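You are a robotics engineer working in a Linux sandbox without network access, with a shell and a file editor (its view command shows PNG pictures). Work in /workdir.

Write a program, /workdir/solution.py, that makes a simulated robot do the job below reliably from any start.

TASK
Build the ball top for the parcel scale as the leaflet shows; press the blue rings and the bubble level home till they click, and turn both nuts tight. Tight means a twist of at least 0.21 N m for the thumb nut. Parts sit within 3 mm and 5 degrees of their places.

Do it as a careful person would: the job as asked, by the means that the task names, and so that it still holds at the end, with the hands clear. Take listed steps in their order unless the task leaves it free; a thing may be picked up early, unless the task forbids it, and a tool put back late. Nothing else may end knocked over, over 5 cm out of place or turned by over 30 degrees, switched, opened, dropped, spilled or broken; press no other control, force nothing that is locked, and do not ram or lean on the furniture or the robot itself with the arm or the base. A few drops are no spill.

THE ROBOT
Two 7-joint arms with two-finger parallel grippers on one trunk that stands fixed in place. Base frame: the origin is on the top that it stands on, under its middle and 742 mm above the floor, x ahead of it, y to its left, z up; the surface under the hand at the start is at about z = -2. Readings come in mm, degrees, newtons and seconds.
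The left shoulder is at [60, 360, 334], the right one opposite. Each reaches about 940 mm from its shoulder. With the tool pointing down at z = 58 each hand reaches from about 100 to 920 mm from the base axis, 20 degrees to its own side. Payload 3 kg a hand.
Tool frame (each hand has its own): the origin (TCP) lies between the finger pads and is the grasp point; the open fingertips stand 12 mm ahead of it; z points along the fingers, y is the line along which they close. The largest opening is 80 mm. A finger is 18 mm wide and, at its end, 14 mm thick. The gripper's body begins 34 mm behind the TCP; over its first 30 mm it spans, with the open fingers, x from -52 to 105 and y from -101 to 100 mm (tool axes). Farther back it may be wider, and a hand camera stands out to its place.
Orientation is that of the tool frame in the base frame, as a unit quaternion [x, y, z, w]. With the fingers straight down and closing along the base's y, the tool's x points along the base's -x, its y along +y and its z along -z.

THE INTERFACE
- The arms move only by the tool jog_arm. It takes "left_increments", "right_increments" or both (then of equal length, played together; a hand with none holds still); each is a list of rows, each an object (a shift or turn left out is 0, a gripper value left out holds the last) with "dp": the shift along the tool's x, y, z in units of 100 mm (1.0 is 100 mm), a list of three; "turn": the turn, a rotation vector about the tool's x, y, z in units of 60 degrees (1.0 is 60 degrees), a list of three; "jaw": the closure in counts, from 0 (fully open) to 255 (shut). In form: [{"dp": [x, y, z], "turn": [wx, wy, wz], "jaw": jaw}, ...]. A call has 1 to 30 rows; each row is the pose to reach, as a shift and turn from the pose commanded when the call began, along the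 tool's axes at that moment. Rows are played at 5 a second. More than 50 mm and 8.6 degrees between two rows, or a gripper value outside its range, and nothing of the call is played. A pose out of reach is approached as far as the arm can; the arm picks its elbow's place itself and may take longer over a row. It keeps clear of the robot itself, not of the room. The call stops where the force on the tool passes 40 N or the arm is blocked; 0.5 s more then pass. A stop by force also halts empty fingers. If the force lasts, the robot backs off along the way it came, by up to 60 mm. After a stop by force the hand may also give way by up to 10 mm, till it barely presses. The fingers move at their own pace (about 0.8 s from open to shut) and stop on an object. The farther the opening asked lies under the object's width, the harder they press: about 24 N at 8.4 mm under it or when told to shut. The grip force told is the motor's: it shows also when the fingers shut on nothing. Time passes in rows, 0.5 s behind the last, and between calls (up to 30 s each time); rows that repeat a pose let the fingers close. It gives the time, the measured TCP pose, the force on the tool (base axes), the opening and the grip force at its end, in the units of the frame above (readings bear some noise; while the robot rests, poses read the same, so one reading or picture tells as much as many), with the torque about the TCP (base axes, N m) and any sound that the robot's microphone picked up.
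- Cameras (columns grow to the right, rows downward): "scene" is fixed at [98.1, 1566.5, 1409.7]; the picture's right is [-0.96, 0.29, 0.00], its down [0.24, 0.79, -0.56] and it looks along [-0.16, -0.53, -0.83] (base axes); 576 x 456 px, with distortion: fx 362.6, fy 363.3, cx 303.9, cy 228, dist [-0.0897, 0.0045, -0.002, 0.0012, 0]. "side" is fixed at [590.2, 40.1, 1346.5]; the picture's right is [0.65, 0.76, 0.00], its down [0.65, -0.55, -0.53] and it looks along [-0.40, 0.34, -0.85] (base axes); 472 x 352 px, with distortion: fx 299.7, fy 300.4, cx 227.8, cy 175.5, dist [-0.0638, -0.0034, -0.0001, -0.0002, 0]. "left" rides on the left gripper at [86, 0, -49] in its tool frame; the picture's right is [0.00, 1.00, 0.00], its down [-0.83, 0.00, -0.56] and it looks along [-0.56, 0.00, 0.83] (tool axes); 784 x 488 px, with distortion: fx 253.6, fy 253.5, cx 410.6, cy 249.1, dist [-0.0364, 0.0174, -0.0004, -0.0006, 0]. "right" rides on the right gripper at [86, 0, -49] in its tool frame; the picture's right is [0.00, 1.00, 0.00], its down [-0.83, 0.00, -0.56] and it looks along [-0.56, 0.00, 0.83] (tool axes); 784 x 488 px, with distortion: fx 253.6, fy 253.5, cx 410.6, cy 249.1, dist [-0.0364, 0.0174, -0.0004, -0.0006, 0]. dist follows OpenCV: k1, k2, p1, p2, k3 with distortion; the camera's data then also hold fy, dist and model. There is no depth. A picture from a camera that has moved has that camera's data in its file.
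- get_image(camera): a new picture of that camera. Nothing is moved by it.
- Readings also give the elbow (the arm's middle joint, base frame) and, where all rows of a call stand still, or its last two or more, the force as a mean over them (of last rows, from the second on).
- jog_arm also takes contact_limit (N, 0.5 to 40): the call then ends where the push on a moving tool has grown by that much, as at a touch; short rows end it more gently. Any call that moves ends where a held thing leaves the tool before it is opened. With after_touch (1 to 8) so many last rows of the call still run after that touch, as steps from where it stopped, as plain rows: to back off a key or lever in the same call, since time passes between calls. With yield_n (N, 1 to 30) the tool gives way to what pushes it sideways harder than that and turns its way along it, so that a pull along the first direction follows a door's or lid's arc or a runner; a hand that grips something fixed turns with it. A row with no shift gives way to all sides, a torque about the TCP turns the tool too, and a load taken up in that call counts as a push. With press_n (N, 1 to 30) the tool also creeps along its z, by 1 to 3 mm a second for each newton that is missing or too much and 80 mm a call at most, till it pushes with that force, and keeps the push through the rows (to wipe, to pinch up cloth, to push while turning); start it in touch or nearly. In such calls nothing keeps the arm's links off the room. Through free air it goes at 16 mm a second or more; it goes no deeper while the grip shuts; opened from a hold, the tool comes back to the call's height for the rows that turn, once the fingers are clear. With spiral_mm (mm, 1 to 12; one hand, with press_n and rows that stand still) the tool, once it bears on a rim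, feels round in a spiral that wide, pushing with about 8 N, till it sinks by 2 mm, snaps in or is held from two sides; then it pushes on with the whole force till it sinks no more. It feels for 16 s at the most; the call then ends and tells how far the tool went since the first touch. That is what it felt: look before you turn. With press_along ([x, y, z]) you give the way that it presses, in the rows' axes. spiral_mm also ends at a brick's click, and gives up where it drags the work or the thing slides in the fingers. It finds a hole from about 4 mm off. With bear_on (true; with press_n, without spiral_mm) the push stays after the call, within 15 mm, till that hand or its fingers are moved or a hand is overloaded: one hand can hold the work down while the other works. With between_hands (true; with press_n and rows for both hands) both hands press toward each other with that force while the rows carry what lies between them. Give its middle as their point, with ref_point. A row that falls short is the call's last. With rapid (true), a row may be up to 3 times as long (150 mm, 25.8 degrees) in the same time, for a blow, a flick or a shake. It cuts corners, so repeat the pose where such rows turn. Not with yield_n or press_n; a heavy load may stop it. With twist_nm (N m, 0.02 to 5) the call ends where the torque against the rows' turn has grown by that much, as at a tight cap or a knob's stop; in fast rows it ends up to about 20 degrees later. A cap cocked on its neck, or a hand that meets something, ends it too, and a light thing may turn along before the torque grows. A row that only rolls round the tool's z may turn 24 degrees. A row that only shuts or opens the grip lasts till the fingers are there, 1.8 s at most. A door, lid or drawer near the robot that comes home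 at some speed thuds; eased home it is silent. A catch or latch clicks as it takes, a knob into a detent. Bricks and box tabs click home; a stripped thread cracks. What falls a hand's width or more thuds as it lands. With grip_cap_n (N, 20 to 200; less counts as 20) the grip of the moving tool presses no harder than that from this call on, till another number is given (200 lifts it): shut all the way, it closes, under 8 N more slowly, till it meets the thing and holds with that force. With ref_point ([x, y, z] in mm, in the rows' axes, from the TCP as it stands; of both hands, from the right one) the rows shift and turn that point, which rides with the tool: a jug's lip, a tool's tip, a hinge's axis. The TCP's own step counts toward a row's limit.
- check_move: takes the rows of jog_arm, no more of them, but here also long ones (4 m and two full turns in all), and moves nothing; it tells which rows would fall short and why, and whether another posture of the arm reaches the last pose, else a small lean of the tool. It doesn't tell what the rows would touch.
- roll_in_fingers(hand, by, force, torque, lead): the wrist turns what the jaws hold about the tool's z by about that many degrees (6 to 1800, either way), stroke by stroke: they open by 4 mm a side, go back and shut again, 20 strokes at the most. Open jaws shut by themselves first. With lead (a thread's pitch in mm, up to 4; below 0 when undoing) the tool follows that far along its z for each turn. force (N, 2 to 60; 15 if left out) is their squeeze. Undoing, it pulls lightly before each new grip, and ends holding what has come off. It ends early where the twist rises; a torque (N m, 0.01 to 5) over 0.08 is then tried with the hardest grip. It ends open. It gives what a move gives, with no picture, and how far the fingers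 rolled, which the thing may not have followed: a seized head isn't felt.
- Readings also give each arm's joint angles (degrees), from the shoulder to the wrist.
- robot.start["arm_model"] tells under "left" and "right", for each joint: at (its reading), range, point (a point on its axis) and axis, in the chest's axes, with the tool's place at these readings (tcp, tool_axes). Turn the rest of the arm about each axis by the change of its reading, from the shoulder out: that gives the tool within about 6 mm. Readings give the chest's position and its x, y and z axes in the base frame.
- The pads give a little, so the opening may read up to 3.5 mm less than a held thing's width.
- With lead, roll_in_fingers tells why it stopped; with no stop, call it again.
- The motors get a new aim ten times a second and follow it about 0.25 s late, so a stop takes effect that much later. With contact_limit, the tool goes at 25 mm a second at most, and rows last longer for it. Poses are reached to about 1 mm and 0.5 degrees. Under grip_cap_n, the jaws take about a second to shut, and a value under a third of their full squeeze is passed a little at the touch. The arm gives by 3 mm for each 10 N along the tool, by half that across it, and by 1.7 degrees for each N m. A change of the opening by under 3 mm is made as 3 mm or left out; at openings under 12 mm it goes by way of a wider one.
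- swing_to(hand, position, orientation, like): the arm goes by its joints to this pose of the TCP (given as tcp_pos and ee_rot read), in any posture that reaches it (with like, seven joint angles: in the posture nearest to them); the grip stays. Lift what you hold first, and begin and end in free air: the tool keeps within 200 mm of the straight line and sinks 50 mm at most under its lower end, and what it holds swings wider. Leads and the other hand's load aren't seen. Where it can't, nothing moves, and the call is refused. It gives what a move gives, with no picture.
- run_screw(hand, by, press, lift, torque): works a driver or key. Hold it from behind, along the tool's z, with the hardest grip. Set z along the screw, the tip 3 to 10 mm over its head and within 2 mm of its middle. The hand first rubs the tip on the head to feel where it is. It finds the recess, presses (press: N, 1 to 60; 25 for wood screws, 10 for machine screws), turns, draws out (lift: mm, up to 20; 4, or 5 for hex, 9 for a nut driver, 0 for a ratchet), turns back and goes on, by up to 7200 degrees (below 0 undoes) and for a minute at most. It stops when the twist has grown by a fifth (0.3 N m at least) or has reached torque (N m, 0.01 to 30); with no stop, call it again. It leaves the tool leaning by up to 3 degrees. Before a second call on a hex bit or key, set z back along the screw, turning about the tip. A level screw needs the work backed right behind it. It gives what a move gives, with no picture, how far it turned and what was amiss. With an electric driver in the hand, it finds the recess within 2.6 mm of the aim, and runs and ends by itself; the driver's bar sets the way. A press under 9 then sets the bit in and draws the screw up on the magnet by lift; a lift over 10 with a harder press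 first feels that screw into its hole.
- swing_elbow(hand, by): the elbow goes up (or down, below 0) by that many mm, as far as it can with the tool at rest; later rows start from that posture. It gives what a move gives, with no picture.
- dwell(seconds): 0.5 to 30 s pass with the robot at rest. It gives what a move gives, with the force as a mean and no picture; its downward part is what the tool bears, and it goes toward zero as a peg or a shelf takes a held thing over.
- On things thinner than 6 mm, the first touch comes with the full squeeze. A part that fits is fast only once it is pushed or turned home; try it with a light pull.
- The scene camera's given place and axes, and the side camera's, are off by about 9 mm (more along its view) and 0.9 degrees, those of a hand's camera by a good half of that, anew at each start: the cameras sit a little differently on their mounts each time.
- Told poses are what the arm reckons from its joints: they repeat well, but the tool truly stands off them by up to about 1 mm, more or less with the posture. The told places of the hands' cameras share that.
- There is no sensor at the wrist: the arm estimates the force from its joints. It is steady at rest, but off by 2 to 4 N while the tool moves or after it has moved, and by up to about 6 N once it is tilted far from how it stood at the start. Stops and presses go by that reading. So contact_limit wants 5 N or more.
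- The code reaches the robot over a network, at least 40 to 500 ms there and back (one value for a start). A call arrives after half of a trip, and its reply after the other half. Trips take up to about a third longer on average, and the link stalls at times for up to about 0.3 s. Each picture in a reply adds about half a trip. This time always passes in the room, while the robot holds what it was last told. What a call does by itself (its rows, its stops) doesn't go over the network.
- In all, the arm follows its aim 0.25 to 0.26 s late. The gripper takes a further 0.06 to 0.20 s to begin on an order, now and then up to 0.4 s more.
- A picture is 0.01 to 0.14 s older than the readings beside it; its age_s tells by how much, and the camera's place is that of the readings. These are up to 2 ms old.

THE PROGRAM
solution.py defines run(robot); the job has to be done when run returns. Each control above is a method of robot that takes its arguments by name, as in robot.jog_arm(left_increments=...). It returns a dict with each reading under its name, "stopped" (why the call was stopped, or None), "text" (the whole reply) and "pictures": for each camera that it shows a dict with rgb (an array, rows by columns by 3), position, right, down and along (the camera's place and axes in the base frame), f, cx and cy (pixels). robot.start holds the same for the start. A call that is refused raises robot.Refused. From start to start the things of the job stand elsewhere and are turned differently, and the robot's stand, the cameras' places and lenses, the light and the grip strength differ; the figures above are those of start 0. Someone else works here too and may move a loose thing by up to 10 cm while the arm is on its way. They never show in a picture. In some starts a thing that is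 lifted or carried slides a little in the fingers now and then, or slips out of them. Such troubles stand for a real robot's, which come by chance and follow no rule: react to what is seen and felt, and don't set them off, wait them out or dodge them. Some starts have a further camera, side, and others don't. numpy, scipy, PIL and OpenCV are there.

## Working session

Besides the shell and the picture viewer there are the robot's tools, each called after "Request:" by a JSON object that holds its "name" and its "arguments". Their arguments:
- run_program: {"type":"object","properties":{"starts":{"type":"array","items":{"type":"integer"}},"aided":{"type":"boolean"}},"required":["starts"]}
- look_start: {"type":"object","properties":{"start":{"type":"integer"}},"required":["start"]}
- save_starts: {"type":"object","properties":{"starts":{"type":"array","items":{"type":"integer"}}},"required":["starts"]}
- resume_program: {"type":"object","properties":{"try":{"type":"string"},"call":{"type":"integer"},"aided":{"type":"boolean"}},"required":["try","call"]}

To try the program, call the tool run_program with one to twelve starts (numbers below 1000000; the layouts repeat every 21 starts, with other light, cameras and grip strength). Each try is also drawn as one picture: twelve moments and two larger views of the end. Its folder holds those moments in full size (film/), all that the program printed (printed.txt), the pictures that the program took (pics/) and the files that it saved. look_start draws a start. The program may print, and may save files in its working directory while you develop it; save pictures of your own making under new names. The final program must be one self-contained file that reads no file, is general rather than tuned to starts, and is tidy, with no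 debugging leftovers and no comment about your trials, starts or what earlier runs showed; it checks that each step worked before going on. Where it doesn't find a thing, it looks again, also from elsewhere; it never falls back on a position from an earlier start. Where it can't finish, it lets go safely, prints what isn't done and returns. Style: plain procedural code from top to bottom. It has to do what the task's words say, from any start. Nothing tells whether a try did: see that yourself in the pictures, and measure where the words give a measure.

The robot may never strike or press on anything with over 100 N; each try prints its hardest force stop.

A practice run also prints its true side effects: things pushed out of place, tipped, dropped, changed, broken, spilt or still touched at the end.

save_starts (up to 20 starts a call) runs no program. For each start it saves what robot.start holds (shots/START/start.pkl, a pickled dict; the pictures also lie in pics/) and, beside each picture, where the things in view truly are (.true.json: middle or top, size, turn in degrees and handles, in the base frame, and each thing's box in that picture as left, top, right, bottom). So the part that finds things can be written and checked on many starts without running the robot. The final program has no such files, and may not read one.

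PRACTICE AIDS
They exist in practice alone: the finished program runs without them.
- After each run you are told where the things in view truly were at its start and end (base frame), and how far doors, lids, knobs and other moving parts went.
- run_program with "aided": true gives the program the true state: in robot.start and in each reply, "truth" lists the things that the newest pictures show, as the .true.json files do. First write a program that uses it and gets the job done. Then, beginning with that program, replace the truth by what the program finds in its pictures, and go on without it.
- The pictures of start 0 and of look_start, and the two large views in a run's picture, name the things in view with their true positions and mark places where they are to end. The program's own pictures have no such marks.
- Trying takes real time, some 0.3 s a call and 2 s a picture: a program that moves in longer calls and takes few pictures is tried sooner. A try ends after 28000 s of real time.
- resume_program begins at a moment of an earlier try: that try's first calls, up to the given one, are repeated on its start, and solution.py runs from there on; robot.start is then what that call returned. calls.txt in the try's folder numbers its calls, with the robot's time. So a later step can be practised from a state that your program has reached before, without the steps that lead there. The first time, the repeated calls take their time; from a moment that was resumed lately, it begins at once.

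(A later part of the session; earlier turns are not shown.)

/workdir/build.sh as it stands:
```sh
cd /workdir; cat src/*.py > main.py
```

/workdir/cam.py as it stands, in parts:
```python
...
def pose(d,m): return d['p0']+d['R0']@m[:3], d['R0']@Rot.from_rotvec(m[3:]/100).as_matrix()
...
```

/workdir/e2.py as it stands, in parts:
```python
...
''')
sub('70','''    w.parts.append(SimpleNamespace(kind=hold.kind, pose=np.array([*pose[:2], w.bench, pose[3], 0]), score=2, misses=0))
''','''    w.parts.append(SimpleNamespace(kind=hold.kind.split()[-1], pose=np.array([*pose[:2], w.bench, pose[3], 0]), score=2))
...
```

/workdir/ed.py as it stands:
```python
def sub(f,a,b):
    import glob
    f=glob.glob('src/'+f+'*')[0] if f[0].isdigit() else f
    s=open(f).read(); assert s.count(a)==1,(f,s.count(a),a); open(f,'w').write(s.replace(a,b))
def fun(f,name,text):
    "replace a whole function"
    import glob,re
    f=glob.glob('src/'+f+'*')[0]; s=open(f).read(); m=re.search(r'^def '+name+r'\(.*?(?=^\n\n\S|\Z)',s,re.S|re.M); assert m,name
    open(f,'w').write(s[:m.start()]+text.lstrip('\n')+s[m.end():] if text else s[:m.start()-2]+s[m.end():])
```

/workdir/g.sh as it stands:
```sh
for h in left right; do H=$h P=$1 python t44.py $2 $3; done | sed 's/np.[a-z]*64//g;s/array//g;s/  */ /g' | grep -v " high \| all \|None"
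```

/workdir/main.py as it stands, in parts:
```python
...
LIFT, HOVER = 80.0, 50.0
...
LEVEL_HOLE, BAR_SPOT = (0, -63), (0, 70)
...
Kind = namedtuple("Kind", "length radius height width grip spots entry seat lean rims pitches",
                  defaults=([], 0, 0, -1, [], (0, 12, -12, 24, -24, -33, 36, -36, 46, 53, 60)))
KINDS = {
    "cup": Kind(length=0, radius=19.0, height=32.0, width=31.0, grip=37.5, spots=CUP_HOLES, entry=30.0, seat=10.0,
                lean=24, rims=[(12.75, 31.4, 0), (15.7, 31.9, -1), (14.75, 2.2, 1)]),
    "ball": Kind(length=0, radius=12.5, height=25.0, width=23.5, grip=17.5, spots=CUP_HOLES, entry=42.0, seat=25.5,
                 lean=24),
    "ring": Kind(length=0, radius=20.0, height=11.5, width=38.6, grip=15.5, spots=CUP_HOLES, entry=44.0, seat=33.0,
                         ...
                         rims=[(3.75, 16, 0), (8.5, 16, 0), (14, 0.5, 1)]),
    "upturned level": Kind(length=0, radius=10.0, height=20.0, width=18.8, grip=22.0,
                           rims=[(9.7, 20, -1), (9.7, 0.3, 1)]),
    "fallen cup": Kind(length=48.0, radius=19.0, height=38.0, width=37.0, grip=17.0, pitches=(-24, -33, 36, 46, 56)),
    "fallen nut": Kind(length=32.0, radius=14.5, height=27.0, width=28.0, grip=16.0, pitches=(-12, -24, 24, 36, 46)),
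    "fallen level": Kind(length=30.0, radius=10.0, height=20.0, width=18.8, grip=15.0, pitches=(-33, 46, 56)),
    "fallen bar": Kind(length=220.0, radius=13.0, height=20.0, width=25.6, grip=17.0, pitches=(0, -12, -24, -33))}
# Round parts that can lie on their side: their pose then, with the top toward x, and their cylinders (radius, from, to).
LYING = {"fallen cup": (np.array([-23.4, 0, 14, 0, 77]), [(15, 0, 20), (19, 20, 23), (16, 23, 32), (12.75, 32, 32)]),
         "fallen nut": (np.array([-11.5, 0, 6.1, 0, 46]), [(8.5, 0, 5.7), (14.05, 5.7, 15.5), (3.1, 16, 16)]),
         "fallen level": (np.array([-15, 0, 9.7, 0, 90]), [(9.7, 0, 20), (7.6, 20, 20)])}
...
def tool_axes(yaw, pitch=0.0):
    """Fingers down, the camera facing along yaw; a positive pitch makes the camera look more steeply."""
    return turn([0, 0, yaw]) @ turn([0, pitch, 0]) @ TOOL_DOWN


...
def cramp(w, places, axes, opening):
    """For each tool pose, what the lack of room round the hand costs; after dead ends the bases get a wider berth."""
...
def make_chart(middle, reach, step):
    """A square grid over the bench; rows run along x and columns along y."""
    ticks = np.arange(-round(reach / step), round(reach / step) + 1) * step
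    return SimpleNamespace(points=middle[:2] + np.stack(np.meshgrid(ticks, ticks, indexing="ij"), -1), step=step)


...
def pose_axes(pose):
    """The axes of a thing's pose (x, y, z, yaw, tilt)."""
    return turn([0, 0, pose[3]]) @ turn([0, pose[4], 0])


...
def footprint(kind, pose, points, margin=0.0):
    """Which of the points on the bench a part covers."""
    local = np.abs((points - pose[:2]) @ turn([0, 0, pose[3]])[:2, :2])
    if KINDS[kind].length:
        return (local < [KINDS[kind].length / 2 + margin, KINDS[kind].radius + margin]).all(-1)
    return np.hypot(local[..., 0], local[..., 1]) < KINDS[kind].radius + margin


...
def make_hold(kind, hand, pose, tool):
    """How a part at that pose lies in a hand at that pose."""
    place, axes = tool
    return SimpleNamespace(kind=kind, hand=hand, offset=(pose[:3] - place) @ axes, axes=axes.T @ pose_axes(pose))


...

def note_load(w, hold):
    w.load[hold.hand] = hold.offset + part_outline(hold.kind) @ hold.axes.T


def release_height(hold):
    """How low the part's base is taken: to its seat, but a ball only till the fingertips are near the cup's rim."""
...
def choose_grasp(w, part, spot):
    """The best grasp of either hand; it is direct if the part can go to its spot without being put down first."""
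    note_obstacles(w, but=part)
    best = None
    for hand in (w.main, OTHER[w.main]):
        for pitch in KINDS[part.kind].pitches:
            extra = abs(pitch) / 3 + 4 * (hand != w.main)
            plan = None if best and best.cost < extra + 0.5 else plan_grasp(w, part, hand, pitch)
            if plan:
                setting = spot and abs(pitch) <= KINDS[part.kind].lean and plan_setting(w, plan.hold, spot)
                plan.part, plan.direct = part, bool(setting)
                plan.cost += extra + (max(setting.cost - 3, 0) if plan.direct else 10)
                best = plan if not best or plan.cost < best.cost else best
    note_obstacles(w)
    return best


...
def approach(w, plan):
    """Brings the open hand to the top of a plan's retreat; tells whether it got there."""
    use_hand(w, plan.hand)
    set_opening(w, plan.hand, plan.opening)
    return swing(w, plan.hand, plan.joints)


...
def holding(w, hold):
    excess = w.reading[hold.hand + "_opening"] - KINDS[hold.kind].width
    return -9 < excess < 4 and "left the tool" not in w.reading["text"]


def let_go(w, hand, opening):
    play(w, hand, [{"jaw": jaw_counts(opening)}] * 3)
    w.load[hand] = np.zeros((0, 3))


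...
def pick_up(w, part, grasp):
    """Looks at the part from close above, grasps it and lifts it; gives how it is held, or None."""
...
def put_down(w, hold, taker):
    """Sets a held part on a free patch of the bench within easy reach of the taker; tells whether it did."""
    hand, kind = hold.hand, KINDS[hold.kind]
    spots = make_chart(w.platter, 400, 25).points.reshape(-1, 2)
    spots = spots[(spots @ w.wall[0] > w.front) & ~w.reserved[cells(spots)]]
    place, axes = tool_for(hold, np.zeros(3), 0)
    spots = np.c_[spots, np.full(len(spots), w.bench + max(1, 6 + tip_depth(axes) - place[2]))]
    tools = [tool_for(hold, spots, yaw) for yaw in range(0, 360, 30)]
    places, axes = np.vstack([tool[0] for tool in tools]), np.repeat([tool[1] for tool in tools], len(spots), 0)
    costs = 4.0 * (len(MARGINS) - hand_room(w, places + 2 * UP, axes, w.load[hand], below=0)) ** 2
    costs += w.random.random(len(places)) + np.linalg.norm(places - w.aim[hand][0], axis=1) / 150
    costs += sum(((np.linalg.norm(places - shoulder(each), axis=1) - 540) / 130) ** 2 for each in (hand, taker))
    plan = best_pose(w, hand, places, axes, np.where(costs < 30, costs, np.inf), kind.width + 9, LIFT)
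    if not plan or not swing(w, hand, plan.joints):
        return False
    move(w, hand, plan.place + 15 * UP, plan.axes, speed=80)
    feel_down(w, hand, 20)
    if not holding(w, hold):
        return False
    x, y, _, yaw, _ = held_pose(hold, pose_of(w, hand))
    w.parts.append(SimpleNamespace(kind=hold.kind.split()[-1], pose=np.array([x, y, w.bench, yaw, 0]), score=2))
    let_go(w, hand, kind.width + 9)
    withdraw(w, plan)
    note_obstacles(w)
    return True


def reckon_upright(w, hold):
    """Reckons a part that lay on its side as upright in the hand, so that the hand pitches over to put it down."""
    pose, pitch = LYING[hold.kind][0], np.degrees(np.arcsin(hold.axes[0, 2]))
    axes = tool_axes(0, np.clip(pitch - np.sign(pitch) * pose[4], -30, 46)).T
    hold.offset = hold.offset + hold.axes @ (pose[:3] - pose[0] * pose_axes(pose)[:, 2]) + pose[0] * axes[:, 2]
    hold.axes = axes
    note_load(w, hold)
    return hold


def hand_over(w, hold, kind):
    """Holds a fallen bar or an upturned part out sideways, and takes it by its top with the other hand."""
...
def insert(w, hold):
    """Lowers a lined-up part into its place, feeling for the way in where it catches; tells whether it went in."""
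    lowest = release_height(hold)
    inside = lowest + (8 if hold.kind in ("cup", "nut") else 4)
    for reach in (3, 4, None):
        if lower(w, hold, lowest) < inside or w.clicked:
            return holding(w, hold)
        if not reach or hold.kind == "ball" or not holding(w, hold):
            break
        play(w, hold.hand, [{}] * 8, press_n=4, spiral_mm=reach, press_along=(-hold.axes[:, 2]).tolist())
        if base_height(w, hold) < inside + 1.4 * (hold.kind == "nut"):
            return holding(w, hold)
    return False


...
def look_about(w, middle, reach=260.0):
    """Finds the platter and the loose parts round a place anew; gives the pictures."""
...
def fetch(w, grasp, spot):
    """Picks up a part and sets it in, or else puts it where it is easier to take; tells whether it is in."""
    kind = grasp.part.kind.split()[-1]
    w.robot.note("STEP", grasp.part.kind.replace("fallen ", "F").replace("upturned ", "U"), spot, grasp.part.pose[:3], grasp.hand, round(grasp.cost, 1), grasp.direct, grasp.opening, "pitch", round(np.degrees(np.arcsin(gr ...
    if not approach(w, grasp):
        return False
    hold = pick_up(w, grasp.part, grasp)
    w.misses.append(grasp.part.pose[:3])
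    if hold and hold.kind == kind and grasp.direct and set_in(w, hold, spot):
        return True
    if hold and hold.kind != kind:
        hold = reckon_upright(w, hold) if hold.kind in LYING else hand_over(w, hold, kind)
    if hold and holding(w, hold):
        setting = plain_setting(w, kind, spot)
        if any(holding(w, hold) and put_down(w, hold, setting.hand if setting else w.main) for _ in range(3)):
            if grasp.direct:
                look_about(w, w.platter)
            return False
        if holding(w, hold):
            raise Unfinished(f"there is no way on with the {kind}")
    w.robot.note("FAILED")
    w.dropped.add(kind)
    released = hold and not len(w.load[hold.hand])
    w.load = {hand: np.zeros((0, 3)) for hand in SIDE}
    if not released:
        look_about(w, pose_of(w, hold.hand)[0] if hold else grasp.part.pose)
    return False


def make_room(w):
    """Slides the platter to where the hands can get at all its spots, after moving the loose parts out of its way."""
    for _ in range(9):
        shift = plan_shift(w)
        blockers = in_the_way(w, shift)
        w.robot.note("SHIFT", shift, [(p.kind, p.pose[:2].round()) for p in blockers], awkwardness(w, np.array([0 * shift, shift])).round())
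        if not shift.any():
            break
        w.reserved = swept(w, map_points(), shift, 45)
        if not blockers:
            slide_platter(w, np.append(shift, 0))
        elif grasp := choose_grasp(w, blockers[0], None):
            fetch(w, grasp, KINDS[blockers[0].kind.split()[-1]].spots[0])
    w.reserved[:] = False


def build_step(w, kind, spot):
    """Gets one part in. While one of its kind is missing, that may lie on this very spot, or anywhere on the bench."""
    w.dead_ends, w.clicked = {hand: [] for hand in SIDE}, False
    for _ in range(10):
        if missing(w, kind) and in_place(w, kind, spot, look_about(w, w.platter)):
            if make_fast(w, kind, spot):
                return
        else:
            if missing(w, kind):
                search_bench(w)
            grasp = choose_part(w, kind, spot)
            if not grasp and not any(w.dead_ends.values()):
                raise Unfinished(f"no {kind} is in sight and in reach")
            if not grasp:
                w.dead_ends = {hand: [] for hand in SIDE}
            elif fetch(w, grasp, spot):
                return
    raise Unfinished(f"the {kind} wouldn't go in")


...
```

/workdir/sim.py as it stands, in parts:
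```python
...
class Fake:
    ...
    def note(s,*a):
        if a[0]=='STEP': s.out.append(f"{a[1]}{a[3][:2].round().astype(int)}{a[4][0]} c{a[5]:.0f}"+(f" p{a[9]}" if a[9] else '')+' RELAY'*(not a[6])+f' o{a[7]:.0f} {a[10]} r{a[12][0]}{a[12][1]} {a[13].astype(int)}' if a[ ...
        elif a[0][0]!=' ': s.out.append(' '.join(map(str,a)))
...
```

```bash
cd /workdir && grep -B16 -A6 "in \[-6.5" runs/04[04]_*/log.txt | sed -e 's/ q \[[^]]*\]//' -e 's/  */ /g' -e 's/runs.//' -e 's/log.txt//'| cut -c1-220
cat > exp.py <<'E'
from main import *
def build(w):
    w.dropped={'level','bar'}; w.parts=[p for p in w.parts if p.kind not in('level','bar')]
    for kind,p in (('level',[460,680,0]),('bar',[155,121,0])):
        look_about(w,np.array(p,float))
        for _ in range(2):
            part=[p for p in w.parts if p.kind.endswith(kind)][0]
            if part.kind==kind: break
            g=choose_grasp(w,part,None); fetch(w,g,KINDS[kind].spots[0]); w.robot.note('EXP',w.parts[-1]); look_about(w,w.parts[-1].pose); w.robot.note('EXP',[p for p in w.parts if p.kind.endswith(kind)])
    # turn the level over, and back
    part=[p for p in w.parts if p.kind=='level'][0]; g=choose_grasp(w,part,None); approach(w,g); hold=pick_up(w,part,g); hold.kind='upturned level'; put_down(w,hand_over(w,hold,'level'),'left')
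    look_about(w,w.parts[-1].pose); part=[p for p in w.parts if p.kind.endswith('level')][0]; w.robot.note('EXP',part)
    g=choose_grasp(w,part,None); fetch(w,g,LEVEL_HOLE); look_about(w,w.parts[-1].pose); w.robot.note('EXP',[p for p in w.parts if p.kind.endswith('level')])
E
echo "344 /workdir/runs/045_start22/state219.z" >> resume.txt; python - <<'E'
from ed import *
sub('80','for reach in (3, 4, None):','for reach in (3, 4, 3, None):')
E
sh build.sh
```

```text
040_start69/-418 740s/788 swing l [552.2 596.1 171.1] F [0 0 0] Mz 0.11 op 19.6 dq 1
040_start69/-419 742s/790 swing l [419.4 549.7 134.2] F [-1 0 -1] Mz 0.16 op 19.6 dq 2
040_start69/-420 pic 94 left
040_start69/- held bar 0.49 [-0.1 0.1 -0.6] [0.2 0.3]
040_start69/- platter 0.82 [-0.3 0. 0.2 -0.1]
040_start69/-421 744s/792 jog_a l [419.3 549.5 102.8] F [-1 1 1] Mz 0.02 op 19.6 
040_start69/-422 pic 95 left
040_start69/- held bar 0.53 [-0. 0. 0.] [0. 0.]
040_start69/- platter 0.89 [ 0.1 -0.2 0.3 -0. ]
040_start69/-423 746s/794 jog_a l [420. 550. 94.7] F [-1 1 0] Mz 0.1 op 19.6 
040_start69/-424 747s/795 jog_a l [420.6 549.1 89.9] F [-1 1 0] Mz 0.15 op 19.6 
040_start69/- off [0.2 0.9 4.9]
040_start69/-425 750s/800 jog_a l conta=6 [421.3 549.3 63.7] F [ 2 2 -2] Mz 0.09 op 19.6 stopped in row 13 (left hand): F changed by as much as was asked; cp now lies on the row's line, as far along 
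040_start69/-426 752s/803 jog_a l conta=6 [421.3 549.3 63.8] F [0 2 1] Mz 0.08 op 19.6 stopped in row 3 (left hand): F changed by as much as was asked; cp now lies on the row's line, as far along a
040_start69/- base 45.8
040_start69/-427 757s/814 jog_a l press=4 spira=3 [420.2 549.5 47. ] F [0 1 1] Mz -0.02 op 19.6 the left tool went since the first touch: [-1.0, 0.0, -16.8] stopped in row 8 (left hand): it sank and bears again, or is he
040_start69/: in [-6.5 0.8 25.4]
040_start69/-428 758s/815 jog_a l [420.1 549.6 46.9] F [0 1 1] Mz 0.0 op 28.7 
040_start69/-429 760s/816 jog_a l [419.7 549.5 138.1] F [-1 1 0] Mz 0.02 op 28.7 
040_start69/-430 pic 96 left
040_start69/- platter 0.89 [-0. -0.2 -0.2 -0. ]
040_start69/- check bar (0, 70) 0.76
040_start69/-saved 430
```

Request:
{"name": "resume_program", "arguments": {"try": "045_start22", "call": 219}}

```text
start 22: the program crashed; ended at 359 s after 11 calls; force stops 0; side effects: none; picture: runs/046_start22/film.png
truly, at the start (base frame, mm): ball top platter middle [405.0, 521.0, 27.0], turned -101.0 degrees; ball cup middle [260.0, 491.0, 10.0], turned -15.0 degrees; steel ball middle [428.0, 734.0, 6.0], turned 107.0 degrees; ball cup middle [206.0, 679.0, 10.0], turned 63.0 degrees; steel ball middle [431.0, 292.0, 6.0], turned -121.0 degrees; ball cup middle [293.0, 788.0, 10.0], turned 128.0 degrees; steel ball middle [284.0, 561.0, 6.0], turned 81.0 degrees; ball cup middle [361.0, 785.0, 10.0], turned 97.0 degrees; steel ball middle [515.0, 192.0, 6.0], turned 163.0 degrees; ball cup middle [592.0, 649.0, 10.0], turned -136.0 degrees; steel ball middle [511.0, 244.0, 6.0], turned 163.0 degrees; stop bar middle [639.0, 723.0, 7.0], turned 176.0 degrees; retaining ring middle [279.0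, 363.0, 0.0], turned 88.0 degrees; retaining ring middle [283.0, 262.0, 0.0], turned -3.0 degrees; retaining ring middle [354.0, 327.0, 0.0], turned 60.0 degrees; retaining ring middle [178.0, 457.0, 0.0], turned 115.0 degrees
truly, at the end (base frame, mm): ball top platter middle [405.0, 521.0, 27.0], turned -101.0 degrees; ball cup middle [260.0, 491.0, 10.0], turned -15.0 degrees; steel ball middle [428.0, 734.0, 6.0], turned 107.0 degrees; ball cup middle [206.0, 679.0, 10.0], turned 63.0 degrees; steel ball middle [431.0, 292.0, 6.0], turned -121.0 degrees; ball cup middle [293.0, 788.0, 10.0], turned 128.0 degrees; steel ball middle [284.0, 561.0, 6.0], turned 81.0 degrees; ball cup middle [361.0, 785.0, 10.0], turned 97.0 degrees; steel ball middle [515.0, 192.0, 6.0], turned 163.0 degrees; ball cup middle [592.0, 649.0, 10.0], turned -136.0 degrees; steel ball middle [511.0, 244.0, 6.0], turned 163.0 degrees; stop bar middle [156.0, 121.0, 4.0], turned 120.0 degrees; retaining ring middle [279.0, 363.0, 0.0], turned 88.0 degrees; retaining ring middle [283.0, 262.0, 0.0], turned -3.0 degrees; retaining ring middle [354.0, 327.0, 0.0], turned 60.0 degrees; retaining ring middle [178.0, 457.0, 0.0], turned 115.0 degrees
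Traceback (most recent call last):
  File "solution.py", line 12, in run
    main.run(robot)
    ~~~~~~~~^^^^^^^
  File "/workdir/main.py", line 2135, in run
    build(w)
    ~~~~~^^^
  File "/workdir/exp.py", line 9, in build
    g=choose_grasp(w,part,None); fetch(w,g,KINDS[kind].spots[0]); w.robot.note('EXP',w.parts[-1]); look_about(w,w.parts[-1].pose); w.robot.note('EXP',[p for p in w.parts if p.kind.endswith(kind)])
                                 ~~~~~^^^^^^^^^^^^^^^^^^^^^^^^^^
  File "/workdir/main.py", line 2046, in fetch
    kind = grasp.part.kind.split()[-1]
           ^^^^^^^^^^
AttributeError: 'NoneType' object has no attribute 'part'
```

```bash
cd /workdir && python - <<'E'
from ed import *
sub('90','''def make_room(w):''','''def move_aside(w, part):
    """Puts a loose part on a free patch of the bench; tells whether there was a way to try that."""
    grasp = choose_grasp(w, part, None)
    if grasp:
        fetch(w, grasp, KINDS[part.kind.split()[-1]].spots[0])
    return bool(grasp)


def free_part(w, kind):
    """Moves a loose part that crowds one of that kind; tells whether there was one that could be taken."""
    return any(footprint(other.kind, other.pose, part.pose[:2], KINDS[kind].radius + 30) and move_aside(w, other)
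               for part, other in product(w.parts, w.parts) if part.kind.endswith(kind) and other is not part)


def make_room(w):''')
sub('90','''        elif grasp := choose_grasp(w, blockers[0], None):
            fetch(w, grasp, KINDS[blockers[0].kind.split()[-1]].spots[0])
''','''        elif not any(move_aside(w, part) for part in blockers):
            break
''')
sub('90','''            if not grasp and not any(w.dead_ends.values()):
''','''            if not grasp and not any(w.dead_ends.values()) and not free_part(w, kind):
''')
sub('exp.py',"            g=choose_grasp(w,part,None); fetch(w,g,KINDS","            g=choose_grasp(w,part,None) or (free_part(w,kind) and look_about(w,part.pose) and choose_grasp(w,[p for p in w.parts if p.kind.endswith(kind)][0],None)); fetch(w,g,KINDS")
E
sh build.sh
```

```text
(no output)
```

Request:
{"name": "resume_program", "arguments": {"try": "045_start22", "call": 219}}

```text
start 22: the program crashed; ended at 404 s after 35 calls; force stops 0; side effects: none; picture: runs/047_start22/film.png
truly, at the start (base frame, mm): ball top platter middle [405.0, 521.0, 27.0], turned -101.0 degrees; ball cup middle [260.0, 491.0, 10.0], turned -15.0 degrees; steel ball middle [428.0, 734.0, 6.0], turned 107.0 degrees; ball cup middle [206.0, 679.0, 10.0], turned 63.0 degrees; steel ball middle [431.0, 292.0, 6.0], turned -121.0 degrees; ball cup middle [293.0, 788.0, 10.0], turned 128.0 degrees; steel ball middle [284.0, 561.0, 6.0], turned 81.0 degrees; ball cup middle [361.0, 785.0, 10.0], turned 97.0 degrees; steel ball middle [515.0, 192.0, 6.0], turned 163.0 degrees; ball cup middle [592.0, 649.0, 10.0], turned -136.0 degrees; steel ball middle [511.0, 244.0, 6.0], turned 163.0 degrees; stop bar middle [639.0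, 723.0, 7.0], turned 176.0 degrees; retaining ring middle [279.0, 363.0, 0.0], turned 88.0 degrees; retaining ring middle [283.0, 262.0, 0.0], turned -3.0 degrees; retaining ring middle [354.0, 327.0, 0.0], turned 60.0 degrees; retaining ring middle [178.0, 457.0, 0.0], turned 115.0 degrees
truly, at the end (base frame, mm): ball top platter middle [405.0, 521.0, 27.0], turned -101.0 degrees; ball cup middle [260.0, 491.0, 10.0], turned -15.0 degrees; steel ball middle [428.0, 734.0, 6.0], turned 107.0 degrees; ball cup middle [206.0, 679.0, 10.0], turned 63.0 degrees; steel ball middle [431.0, 292.0, 6.0], turned -121.0 degrees; ball cup middle [293.0, 788.0, 10.0], turned 128.0 degrees; steel ball middle [284.0, 561.0, 6.0], turned 81.0 degrees; ball cup middle [361.0, 785.0, 10.0], turned 97.0 degrees; steel ball middle [515.0, 192.0, 6.0], turned 163.0 degrees; ball cup middle [592.0, 649.0, 10.0], turned -136.0 degrees; steel ball middle [511.0, 244.0, 6.0], turned 163.0 degrees; stop bar middle [156.0, 121.0, 4.0], turned 120.0 degrees; retaining ring middle [279.0, 363.0, 0.0], turned 88.0 degrees; retaining ring middle [283.0, 262.0, 0.0], turned -3.0 degrees; retaining ring middle [354.0, 327.0, 0.0], turned 60.0 degrees; retaining ring middle [178.0, 457.0, 0.0], turned 115.0 degrees
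Traceback (most recent call last):
  File "solution.py", line 12, in run
    main.run(robot)
    ~~~~~~~~^^^^^^^
  File "/workdir/main.py", line 2149, in run
    build(w)
    ~~~~~^^^
  File "/workdir/exp.py", line 9, in build
    g=choose_grasp(w,part,None) or (free_part(w,kind) and look_about(w,part.pose) and choose_grasp(w,[p for p in w.parts if p.kind.endswith(kind)][0],None)); fetch(w,g,KINDS[kind].spots[0]); w.robot.note('EXP',w.parts[-1]); look_about(w,w.parts[-1].pose); w.robot.note('EXP',[p for p in w.parts if p.kind.endswith(kind)])
                                                                                                                                                              ~~~~~^^^^^^^^^^^^^^^^^^^^^^^^^^
  File "/workdir/main.py", line 2046, in fetch
    kind = grasp.part.kind.split()[-1]
           ^^^^^^^^^^
AttributeError: 'NoneType' object has no attribute 'part'
```

```bash
cd /workdir && grep "EXP\|looked\|spotted\|STEP\|FAIL\|seen\|thud\|passed" runs/047_start22/log.txt | sed -e 's/np.[a-z]*64//g' -e 's/  */ /g' | cut -c1-330
```

```text
 spotted bar -6 [] []
 spotted level -6 [(649.0, 470.0, 0.03), (449.0, 662.0, 0.01), (568.0, 939.0, 0.0), (651.0, 626.0, 0.0), (569.0, 729.0, 0.0)] []
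 spotted fallen level -6 [(458.0, 674.0, 1.0), (227.0, 481.0, 0.6), (299.0, 538.0, 0.5), (296.0, 519.0, 0.49), (201.0, 441.0, 0.47)] [('fallen level', [457.0, 670.0, -6.0, 225.0, 0.0], 0.93), ('fallen level', [239.0, 479.0, -6.0, 216.0, 0.0], 0.47), ('fallen level', [290.0, 545.0, -6.0, 93.0, 0.0], 0.24)]
 spotted bar 24 [] []
 looked about 5 ['bar'] []
STEP nut (-90, 70) [481.3 687.5 -6.2] left 10.8 False 41.0 pitch 0 [ 0 0 18 0 48] 0 [(3), (5)] [ 0. 0. 80.]
 seen again nut 0.64 0.54 [-0.1 -0.8 -0. ]
 spotted bar -6 [] []
 spotted level -6 [(649.0, 470.0, 0.03), (454.0, 666.0, 0.02), (572.0, 794.0, 0.0), (573.0, 744.0, 0.0), (573.0, 838.0, 0.0)] []
 spotted fallen level -6 [(458.0, 674.0, 1.0), (227.0, 481.0, 0.56), (296.0, 519.0, 0.55), (284.0, 468.0, 0.5), (279.0, 419.0, 0.46)] [('fallen level', [457.0, 670.0, -7.0, 225.0, 0.0], 0.93), ('fallen level', [238.0, 478.0, -6.0, 213.0, 0.0], 0.43), ('fallen level', [292.0, 517.0, -6.0, 313.0, -0.0], 0.26)]
 spotted bar 24 [] []
 looked about 5 ['bar'] []
```

```bash
cd /workdir && python - <<'E'
from ed import *
sub('00','''    "fallen cup": Kind(length=48.0, radius=19.0, height=38.0, width=37.0, grip=17.0, pitches=(-24, -33, 36, 46, 56)),
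    "fallen nut": Kind(length=32.0, radius=14.5, height=27.0, width=28.0, grip=16.0, pitches=(-12, -24, 24, 36, 46)),
    "fallen level": Kind(length=30.0, radius=10.0, height=20.0, width=18.8, grip=15.0, pitches=(-33, 46, 56)),
''','''    "fallen cup": Kind(length=48.0, radius=19.0, height=38.0, width=37.0, grip=17.0, pitches=(-24, -33, 36, 46, 0)),
    "fallen nut": Kind(length=32.0, radius=14.5, height=27.0, width=28.0, grip=16.0, pitches=(-12, -24, 24, 36, 46, 0)),
    "fallen level": Kind(length=30.0, radius=10.0, height=20.0, width=18.8, grip=16.0, pitches=(-33, 46, 0)),
''')
sub('70','''    return SimpleNamespace(kind=kind, hand=hand, offset=(pose[:3] - place) @ axes, axes=axes.T @ pose_axes(pose))
''','''    return SimpleNamespace(kind=kind, hand=hand, offset=(pose[:3] - place) @ axes, axes=axes.T @ pose_axes(pose),
                           width=KINDS[kind].width)
''')
sub('70','''            extra = abs(pitch) / 3 + 4 * (hand != w.main)
''','''            extra = abs(pitch) / 3 + 4 * (hand != w.main) + 26 * (part.kind in LYING and not pitch)
''')
sub('70','''"_opening"] - KINDS[hold.kind].width''','''"_opening"] - hold.width''')
sub('70','''    hand, kind = hold.hand, KINDS[hold.kind]
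    spots = make_chart(w.platter, 400, 25).points.reshape(-1, 2)
''','''    hand, spots = hold.hand, make_chart(w.platter, 400, 25).points.reshape(-1, 2)
''')
sub('70','np.inf), kind.width + 9, LIFT)','np.inf), hold.width + 9, LIFT)')
sub('70','kind=hold.kind.split()[-1], pose','kind=hold.kind, pose')
sub('70','let_go(w, hand, kind.width + 9)','let_go(w, hand, hold.width + 9)')
sub('70','''    hold.axes = axes
''','''    hold.kind, hold.axes = hold.kind.split()[-1], axes
''')
sub('70','''    costs += w.random.random(len(places))''','''    if hold.kind in LYING:
        costs += cramp(w, places, axes @ hold.axes @ tool_axes(0, 46), hold.width + 9).clip(max=12)
    costs += w.random.random(len(places))''')
sub('70','''    note_load(w, hold)
    return hold


def hand_over''','''    note_load(w, hold)


def hand_over''')
sub('90','''    if hold and hold.kind != kind:
        hold = reckon_upright(w, hold) if hold.kind in LYING else hand_over(w, hold, kind)
''','''    if hold and hold.kind in LYING and abs(hold.axes[0, 2]) > 0.1:
        reckon_upright(w, hold)
    if hold and hold.kind not in (kind, *LYING):
        hold = hand_over(w, hold, kind)
''')
E
sh build.sh
```

```text
(no output)
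```

Request:
{"name": "resume_program", "arguments": {"try": "045_start22", "call": 219}}

```text
start 22: the program ran to its end; ended at 809 s after 227 calls; force stops 0; side effects: none; picture: runs/048_start22/film.png
truly, at the start (base frame, mm): ball top platter middle [405.0, 521.0, 27.0], turned -101.0 degrees; ball cup middle [260.0, 491.0, 10.0], turned -15.0 degrees; steel ball middle [428.0, 734.0, 6.0], turned 107.0 degrees; ball cup middle [206.0, 679.0, 10.0], turned 63.0 degrees; steel ball middle [431.0, 292.0, 6.0], turned -121.0 degrees; ball cup middle [293.0, 788.0, 10.0], turned 128.0 degrees; steel ball middle [284.0, 561.0, 6.0], turned 81.0 degrees; ball cup middle [361.0, 785.0, 10.0], turned 97.0 degrees; steel ball middle [515.0, 192.0, 6.0], turned 163.0 degrees; ball cup middle [592.0, 649.0, 10.0], turned -136.0 degrees; steel ball middle [511.0, 244.0, 6.0], turned 163.0 degrees; stop bar middle [639.0, 723.0, 7.0], turned 176.0 degrees; retaining ring middle [279.0, 363.0, 0.0], turned 88.0 degrees; retaining ring middle [283.0, 262.0, 0.0], turned -3.0 degrees; retaining ring middle [354.0, 327.0, 0.0], turned 60.0 degrees; retaining ring middle [178.0, 457.0, 0.0], turned 115.0 degrees
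truly, at the end (base frame, mm): 
The ball top is built.
```

```bash
cd /workdir && grep "EXP\|looked\|spotted fa\|STEP\|FAIL\|seen\|thud\|passed" runs/048_start22/log.txt | sed -e 's/np.[a-z]*64//g' -e 's/  */ /g' | cut -c1-300
```

```text
 spotted fallen level -6 [(458.0, 673.0, 1.0), (227.0, 481.0, 0.6), (300.0, 538.0, 0.5), (296.0, 519.0, 0.48), (201.0, 441.0, 0.48)] [('fallen level', [457.0, 670.0, -6.0, 226.0, 0.0], 0.93), ('fallen level', [239.0, 479.0, -6.0, 217.0, -0.0], 0.48)]
 looked about 5 ['bar'] []
STEP Flevel (0, -63) [456.6 670. -5.9] left 39.8 False 32.0 pitch 0 [ 0 2 16 1 0] 0 [(3), (3)] [ 0. 0. 80.]
 seen again fallen level 0.61 0.53 [-0. 0.6 0.1 -0.1 -0. ]
EXP namespace(kind='fallen level', pose=array([429.7, 795.9, -6.2, -30.2, 0. ]), score=2)
 spotted fallen level -6 [(422.0, 794.0, 1.0), (398.0, 1012.0, 0.58), (311.0, 595.0, 0.52), (300.0, 539.0, 0.52), (493.0, 1033.0, 0.43)] [('fallen level', [429.0, 793.0, -6.0, 332.0, 0.0], 0.92), ('fallen level', [391.0, 1020.0, -6.0, 166.0, 0.0], 0.42), ('fallen level', [320.0, 591.0, -6.0, 263.0, 
 looked about 5 ['bar'] [('ball', 428.0, 733.0, -6.0, 0.66)]
EXP [namespace(kind='fallen level', pose=array([428.5, 793. , -6.3, 331.8, 0. ]), score=(0.9196739875823392))]
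STEP Flevel (0, -63) [428.5 793. -6.3] left 24.2 False 32.0 pitch -33 [ 0 -1 21 0 180] 0 [(4), (4)] [ 0. 0. 80.]
 seen again fallen level 0.76 0.52 [-0.3 -0.2 0.2 -0.5 -0. ]
EXP namespace(kind='level', pose=array([304.7, 845.8, -6.3, 89.8, 0. ]), score=2)
 looked about 5 ['bar'] [('cup', 208.0, 681.0, -7.0, 0.69)]
EXP [namespace(kind='level', pose=array([303.4, 850.5, -6.4, 0. , 0. ]), score=(1.072897289797677))]
 looked about 5 [] [('cup', 208.0, 681.0, -7.0, 0.69)]
STEP Fbar (0, 70) [155.5 121.5 -6.7] left 16.9 False 38.0 pitch 0 [-24 0 17 0 0] 0 [(4), (4)] [ 0. 0. 80.]
 seen again fallen bar 1.0 0.93 [-0.1 0.3 -0.3 0. 0. ]
FAILED
 looked about 5 [] [('cup', 208.0, 681.0, -7.0, 0.69)]
EXP namespace(kind='ring', pose=array([279.9, 362.6, -5.9, -0. , 0. ]), score=(1.0100111700594425))
 looked about 5 [] [('cup', 208.0, 681.0, -7.0, 0.69)]
EXP [namespace(kind='fallen bar', pose=array([ 86.4, 112.1, -6.9, 121.1, -0.3]), score=(0.91316357254982))]
STEP Fbar (0, 70) [ 86.4 112.1 -6.9] left 20.7 False 38.0 pitch 0 [-24 0 17 0 180] 0 [(5), (3)] [ 0. 0. 80.]
 seen again fallen bar 0.98 0.91 [0.4 0. 0.5 0.1 0. ]
EXP namespace(kind='bar', pose=array([155.9, 121.8, -6.2, 120. , 0. ]), score=2)
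 looked about 5 [] [('cup', 208.0, 681.0, -7.0, 0.69)]
EXP [namespace(kind='bar', pose=array([154.8, 121. , -6.7, 120.1, 0. ]), score=(0.9329202473163605))]
 seen again level 1.0 0.84 [-0.4 0.1 0. ]
 spotted fallen level -6 [(381.0, 196.0, 1.0), (182.0, 404.0, 0.85), (155.0, 441.0, 0.83), (212.0, 98.0, 0.44), (284.0, 451.0, 0.41)] [('upturned level', [380.0, 196.0, -7.0, 0.0, -0.0], 1.11), ('fallen level', [179.0, 397.0, -6.0, 274.0, 0.0], 0.44), ('fallen level', [154.0, 431.0, -6.0, 361.0, 0.0
 looked about 5 [] [('cup', 208.0, 681.0, -7.0, 0.69)]
EXP namespace(kind='upturned level', pose=array([380.4, 196.4, -6.7, 0. , -0. ]), score=(1.1123312742561233))
STEP Ulevel (0, -63) [380.4 196.4 -6.7] left 10.4 False 32.0 pitch 0 [ 0 0 22 0 60] 0 [(4), (5)] [ 0. 0. 80.]
 seen again upturned level 0.34 0.8 [-0.2 -0.4 -0. ]
 looked about 5 [] [('cup', 208.0, 681.0, -7.0, 0.69)]
EXP [namespace(kind='level', pose=array([404.9, 196.6, -6.5, 0. , 0. ]), score=(1.077426654283339))]
```

```bash
cd /workdir && ls && wc -l src/*.py
```

```text
__pycache__
aq.sh
at.sh
balls.pkl
build.sh
c1.txt
c2.txt
cam.py
closeups.pkl
dev.py
e1.py
e2.py
ed.py
exp.py
exp_old.py
fallback1.py
final.py
g.sh
ld.py
lg.sh
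log.py
main.py
mk.py
mont.py
pics
resume.txt
runs
s1.txt
s2.txt
shots
sim.py
sims.sh
sm.py
sol_dev.py
solution.py
src
src_bak1
src_bak2
src_bak3
src_bak4
src_bak5
src_bak6
start0
strip.py
t1.py
t10.py
t11.py
t12.py
t13.py
t14.py
t15.py
t16.py
t17.py
t18.py
t2.py
t20.py
t21.py
t22.py
t23.py
t24.py
t25.py
t26.py
t3.py
t30.py
t31.py
t32.py
t33.py
t34.py
t35.py
t36.py
t37.py
t38.py
t39.py
t4.py
t40.py
t41.py
t42.py
t43.py
t44.py
t45.py
t46.py
t47.py
t48.py
t49.py
t5.py
t50.py
t51.py
t52.py
t53.py
t54.py
t55.py
t56.py
t57.py
t58.py
t59.py
t6.py
t60.py
t61.py
t62.py
t63.py
t64.py
t65.py
t66.py
t67.py
t68.py
t69.py
t7.py
t70.py
t71.py
t72.py
t73.py
t74.py
t75.py
t76.py
t77.py
t78.py
t8.py
t9.py
tr.py
v
   125 src/00_head.py
    75 src/10_geometry.py
   254 src/20_planning.py
   122 src/30_motion.py
   280 src/40_camera.py
    59 src/50_platter.py
   168 src/55_room.py
   245 src/60_parts.py
   337 src/70_pick.py
   236 src/80_place.py
    72 src/85_shift.py
   184 src/90_run.py
  2157 total
```

```bash
cd /workdir && cat exp.py; cat sol_dev.py; grep -n "STEP" runs/048_start22/log.txt | head -20
```

```text
from main import *
def build(w):
    w.dropped={'level','bar'}; w.parts=[p for p in w.parts if p.kind not in('level','bar')]
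    for kind,p in (('level',[460,680,0]),('bar',[155,121,0])):
        look_about(w,np.array(p,float))
        for _ in range(2):
            part=[p for p in w.parts if p.kind.endswith(kind)][0]
            if part.kind==kind: break
            g=choose_grasp(w,part,None) or (free_part(w,kind) and look_about(w,part.pose) and choose_grasp(w,[p for p in w.parts if p.kind.endswith(kind)][0],None)); fetch(w,g,KINDS[kind].spots[0]); w.robot.note('EXP',w.parts[-1]); look_about(w,w.parts[-1].pose); w.robot.note('EXP',[p for p in w.parts if p.kind.endswith(kind)])
    # turn the level over, and back
    part=[p for p in w.parts if p.kind=='level'][0]; g=choose_grasp(w,part,None); approach(w,g); hold=pick_up(w,part,g); hold.kind='upturned level'; put_down(w,hand_over(w,hold,'level'),'left')
    look_about(w,w.parts[-1].pose); part=[p for p in w.parts if p.kind.endswith('level')][0]; w.robot.note('EXP',part)
    g=choose_grasp(w,part,None); fetch(w,g,LEVEL_HOLE); look_about(w,w.parts[-1].pose); w.robot.note('EXP',[p for p in w.parts if p.kind.endswith('level')])
import sys,os; sys.path.insert(0,'/workdir')
import main
from log import Log,restore
def run(robot):
    robot=Log(robot)
    if robot.start['time']>5:
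        f=min((l.split() for l in open('/workdir/resume.txt')),key=lambda l:abs(float(l[0])-robot.start['time']))[1]; robot.n=int(f.split('state')[-1][:-2])+(robot.start is not robot._r.start)
        main.told_bracket=lambda w,h:None; main.take_stock=lambda w:(restore(w,f),main.note_obstacles(w))
        mr=main.make_room; main.make_room=lambda w:w.built or mr(w)
        if os.path.exists('/workdir/exp.py'):
            import exp; main.build=exp.build
    main.run(robot)
18:STEP Flevel (0, -63) [456.6 670.   -5.9] left 39.8 False 32.0 pitch 0 [ 0  2 16  1  0] 0 [np.int64(3), np.int64(3)] [ 0.  0. 80.]
52:STEP Flevel (0, -63) [428.5 793.   -6.3] left 24.2 False 32.0 pitch -33 [  0  -1  21   0 180] 0 [np.int64(4), np.int64(4)] [ 0.  0. 80.]
101:STEP Fbar (0, 70) [155.5 121.5  -6.7] left 16.9 False 38.0 pitch 0 [-24   0  17   0   0] 0 [np.int64(4), np.int64(4)] [ 0.  0. 80.]
142:STEP Fbar (0, 70) [ 86.4 112.1  -6.9] left 20.7 False 38.0 pitch 0 [-24   0  17   0 180] 0 [np.int64(5), np.int64(3)] [ 0.  0. 80.]
237:STEP Ulevel (0, -63) [380.4 196.4  -6.7] left 10.4 False 32.0 pitch 0 [ 0  0 22  0 60] 0 [np.int64(4), np.int64(5)] [ 0.  0. 80.]
```

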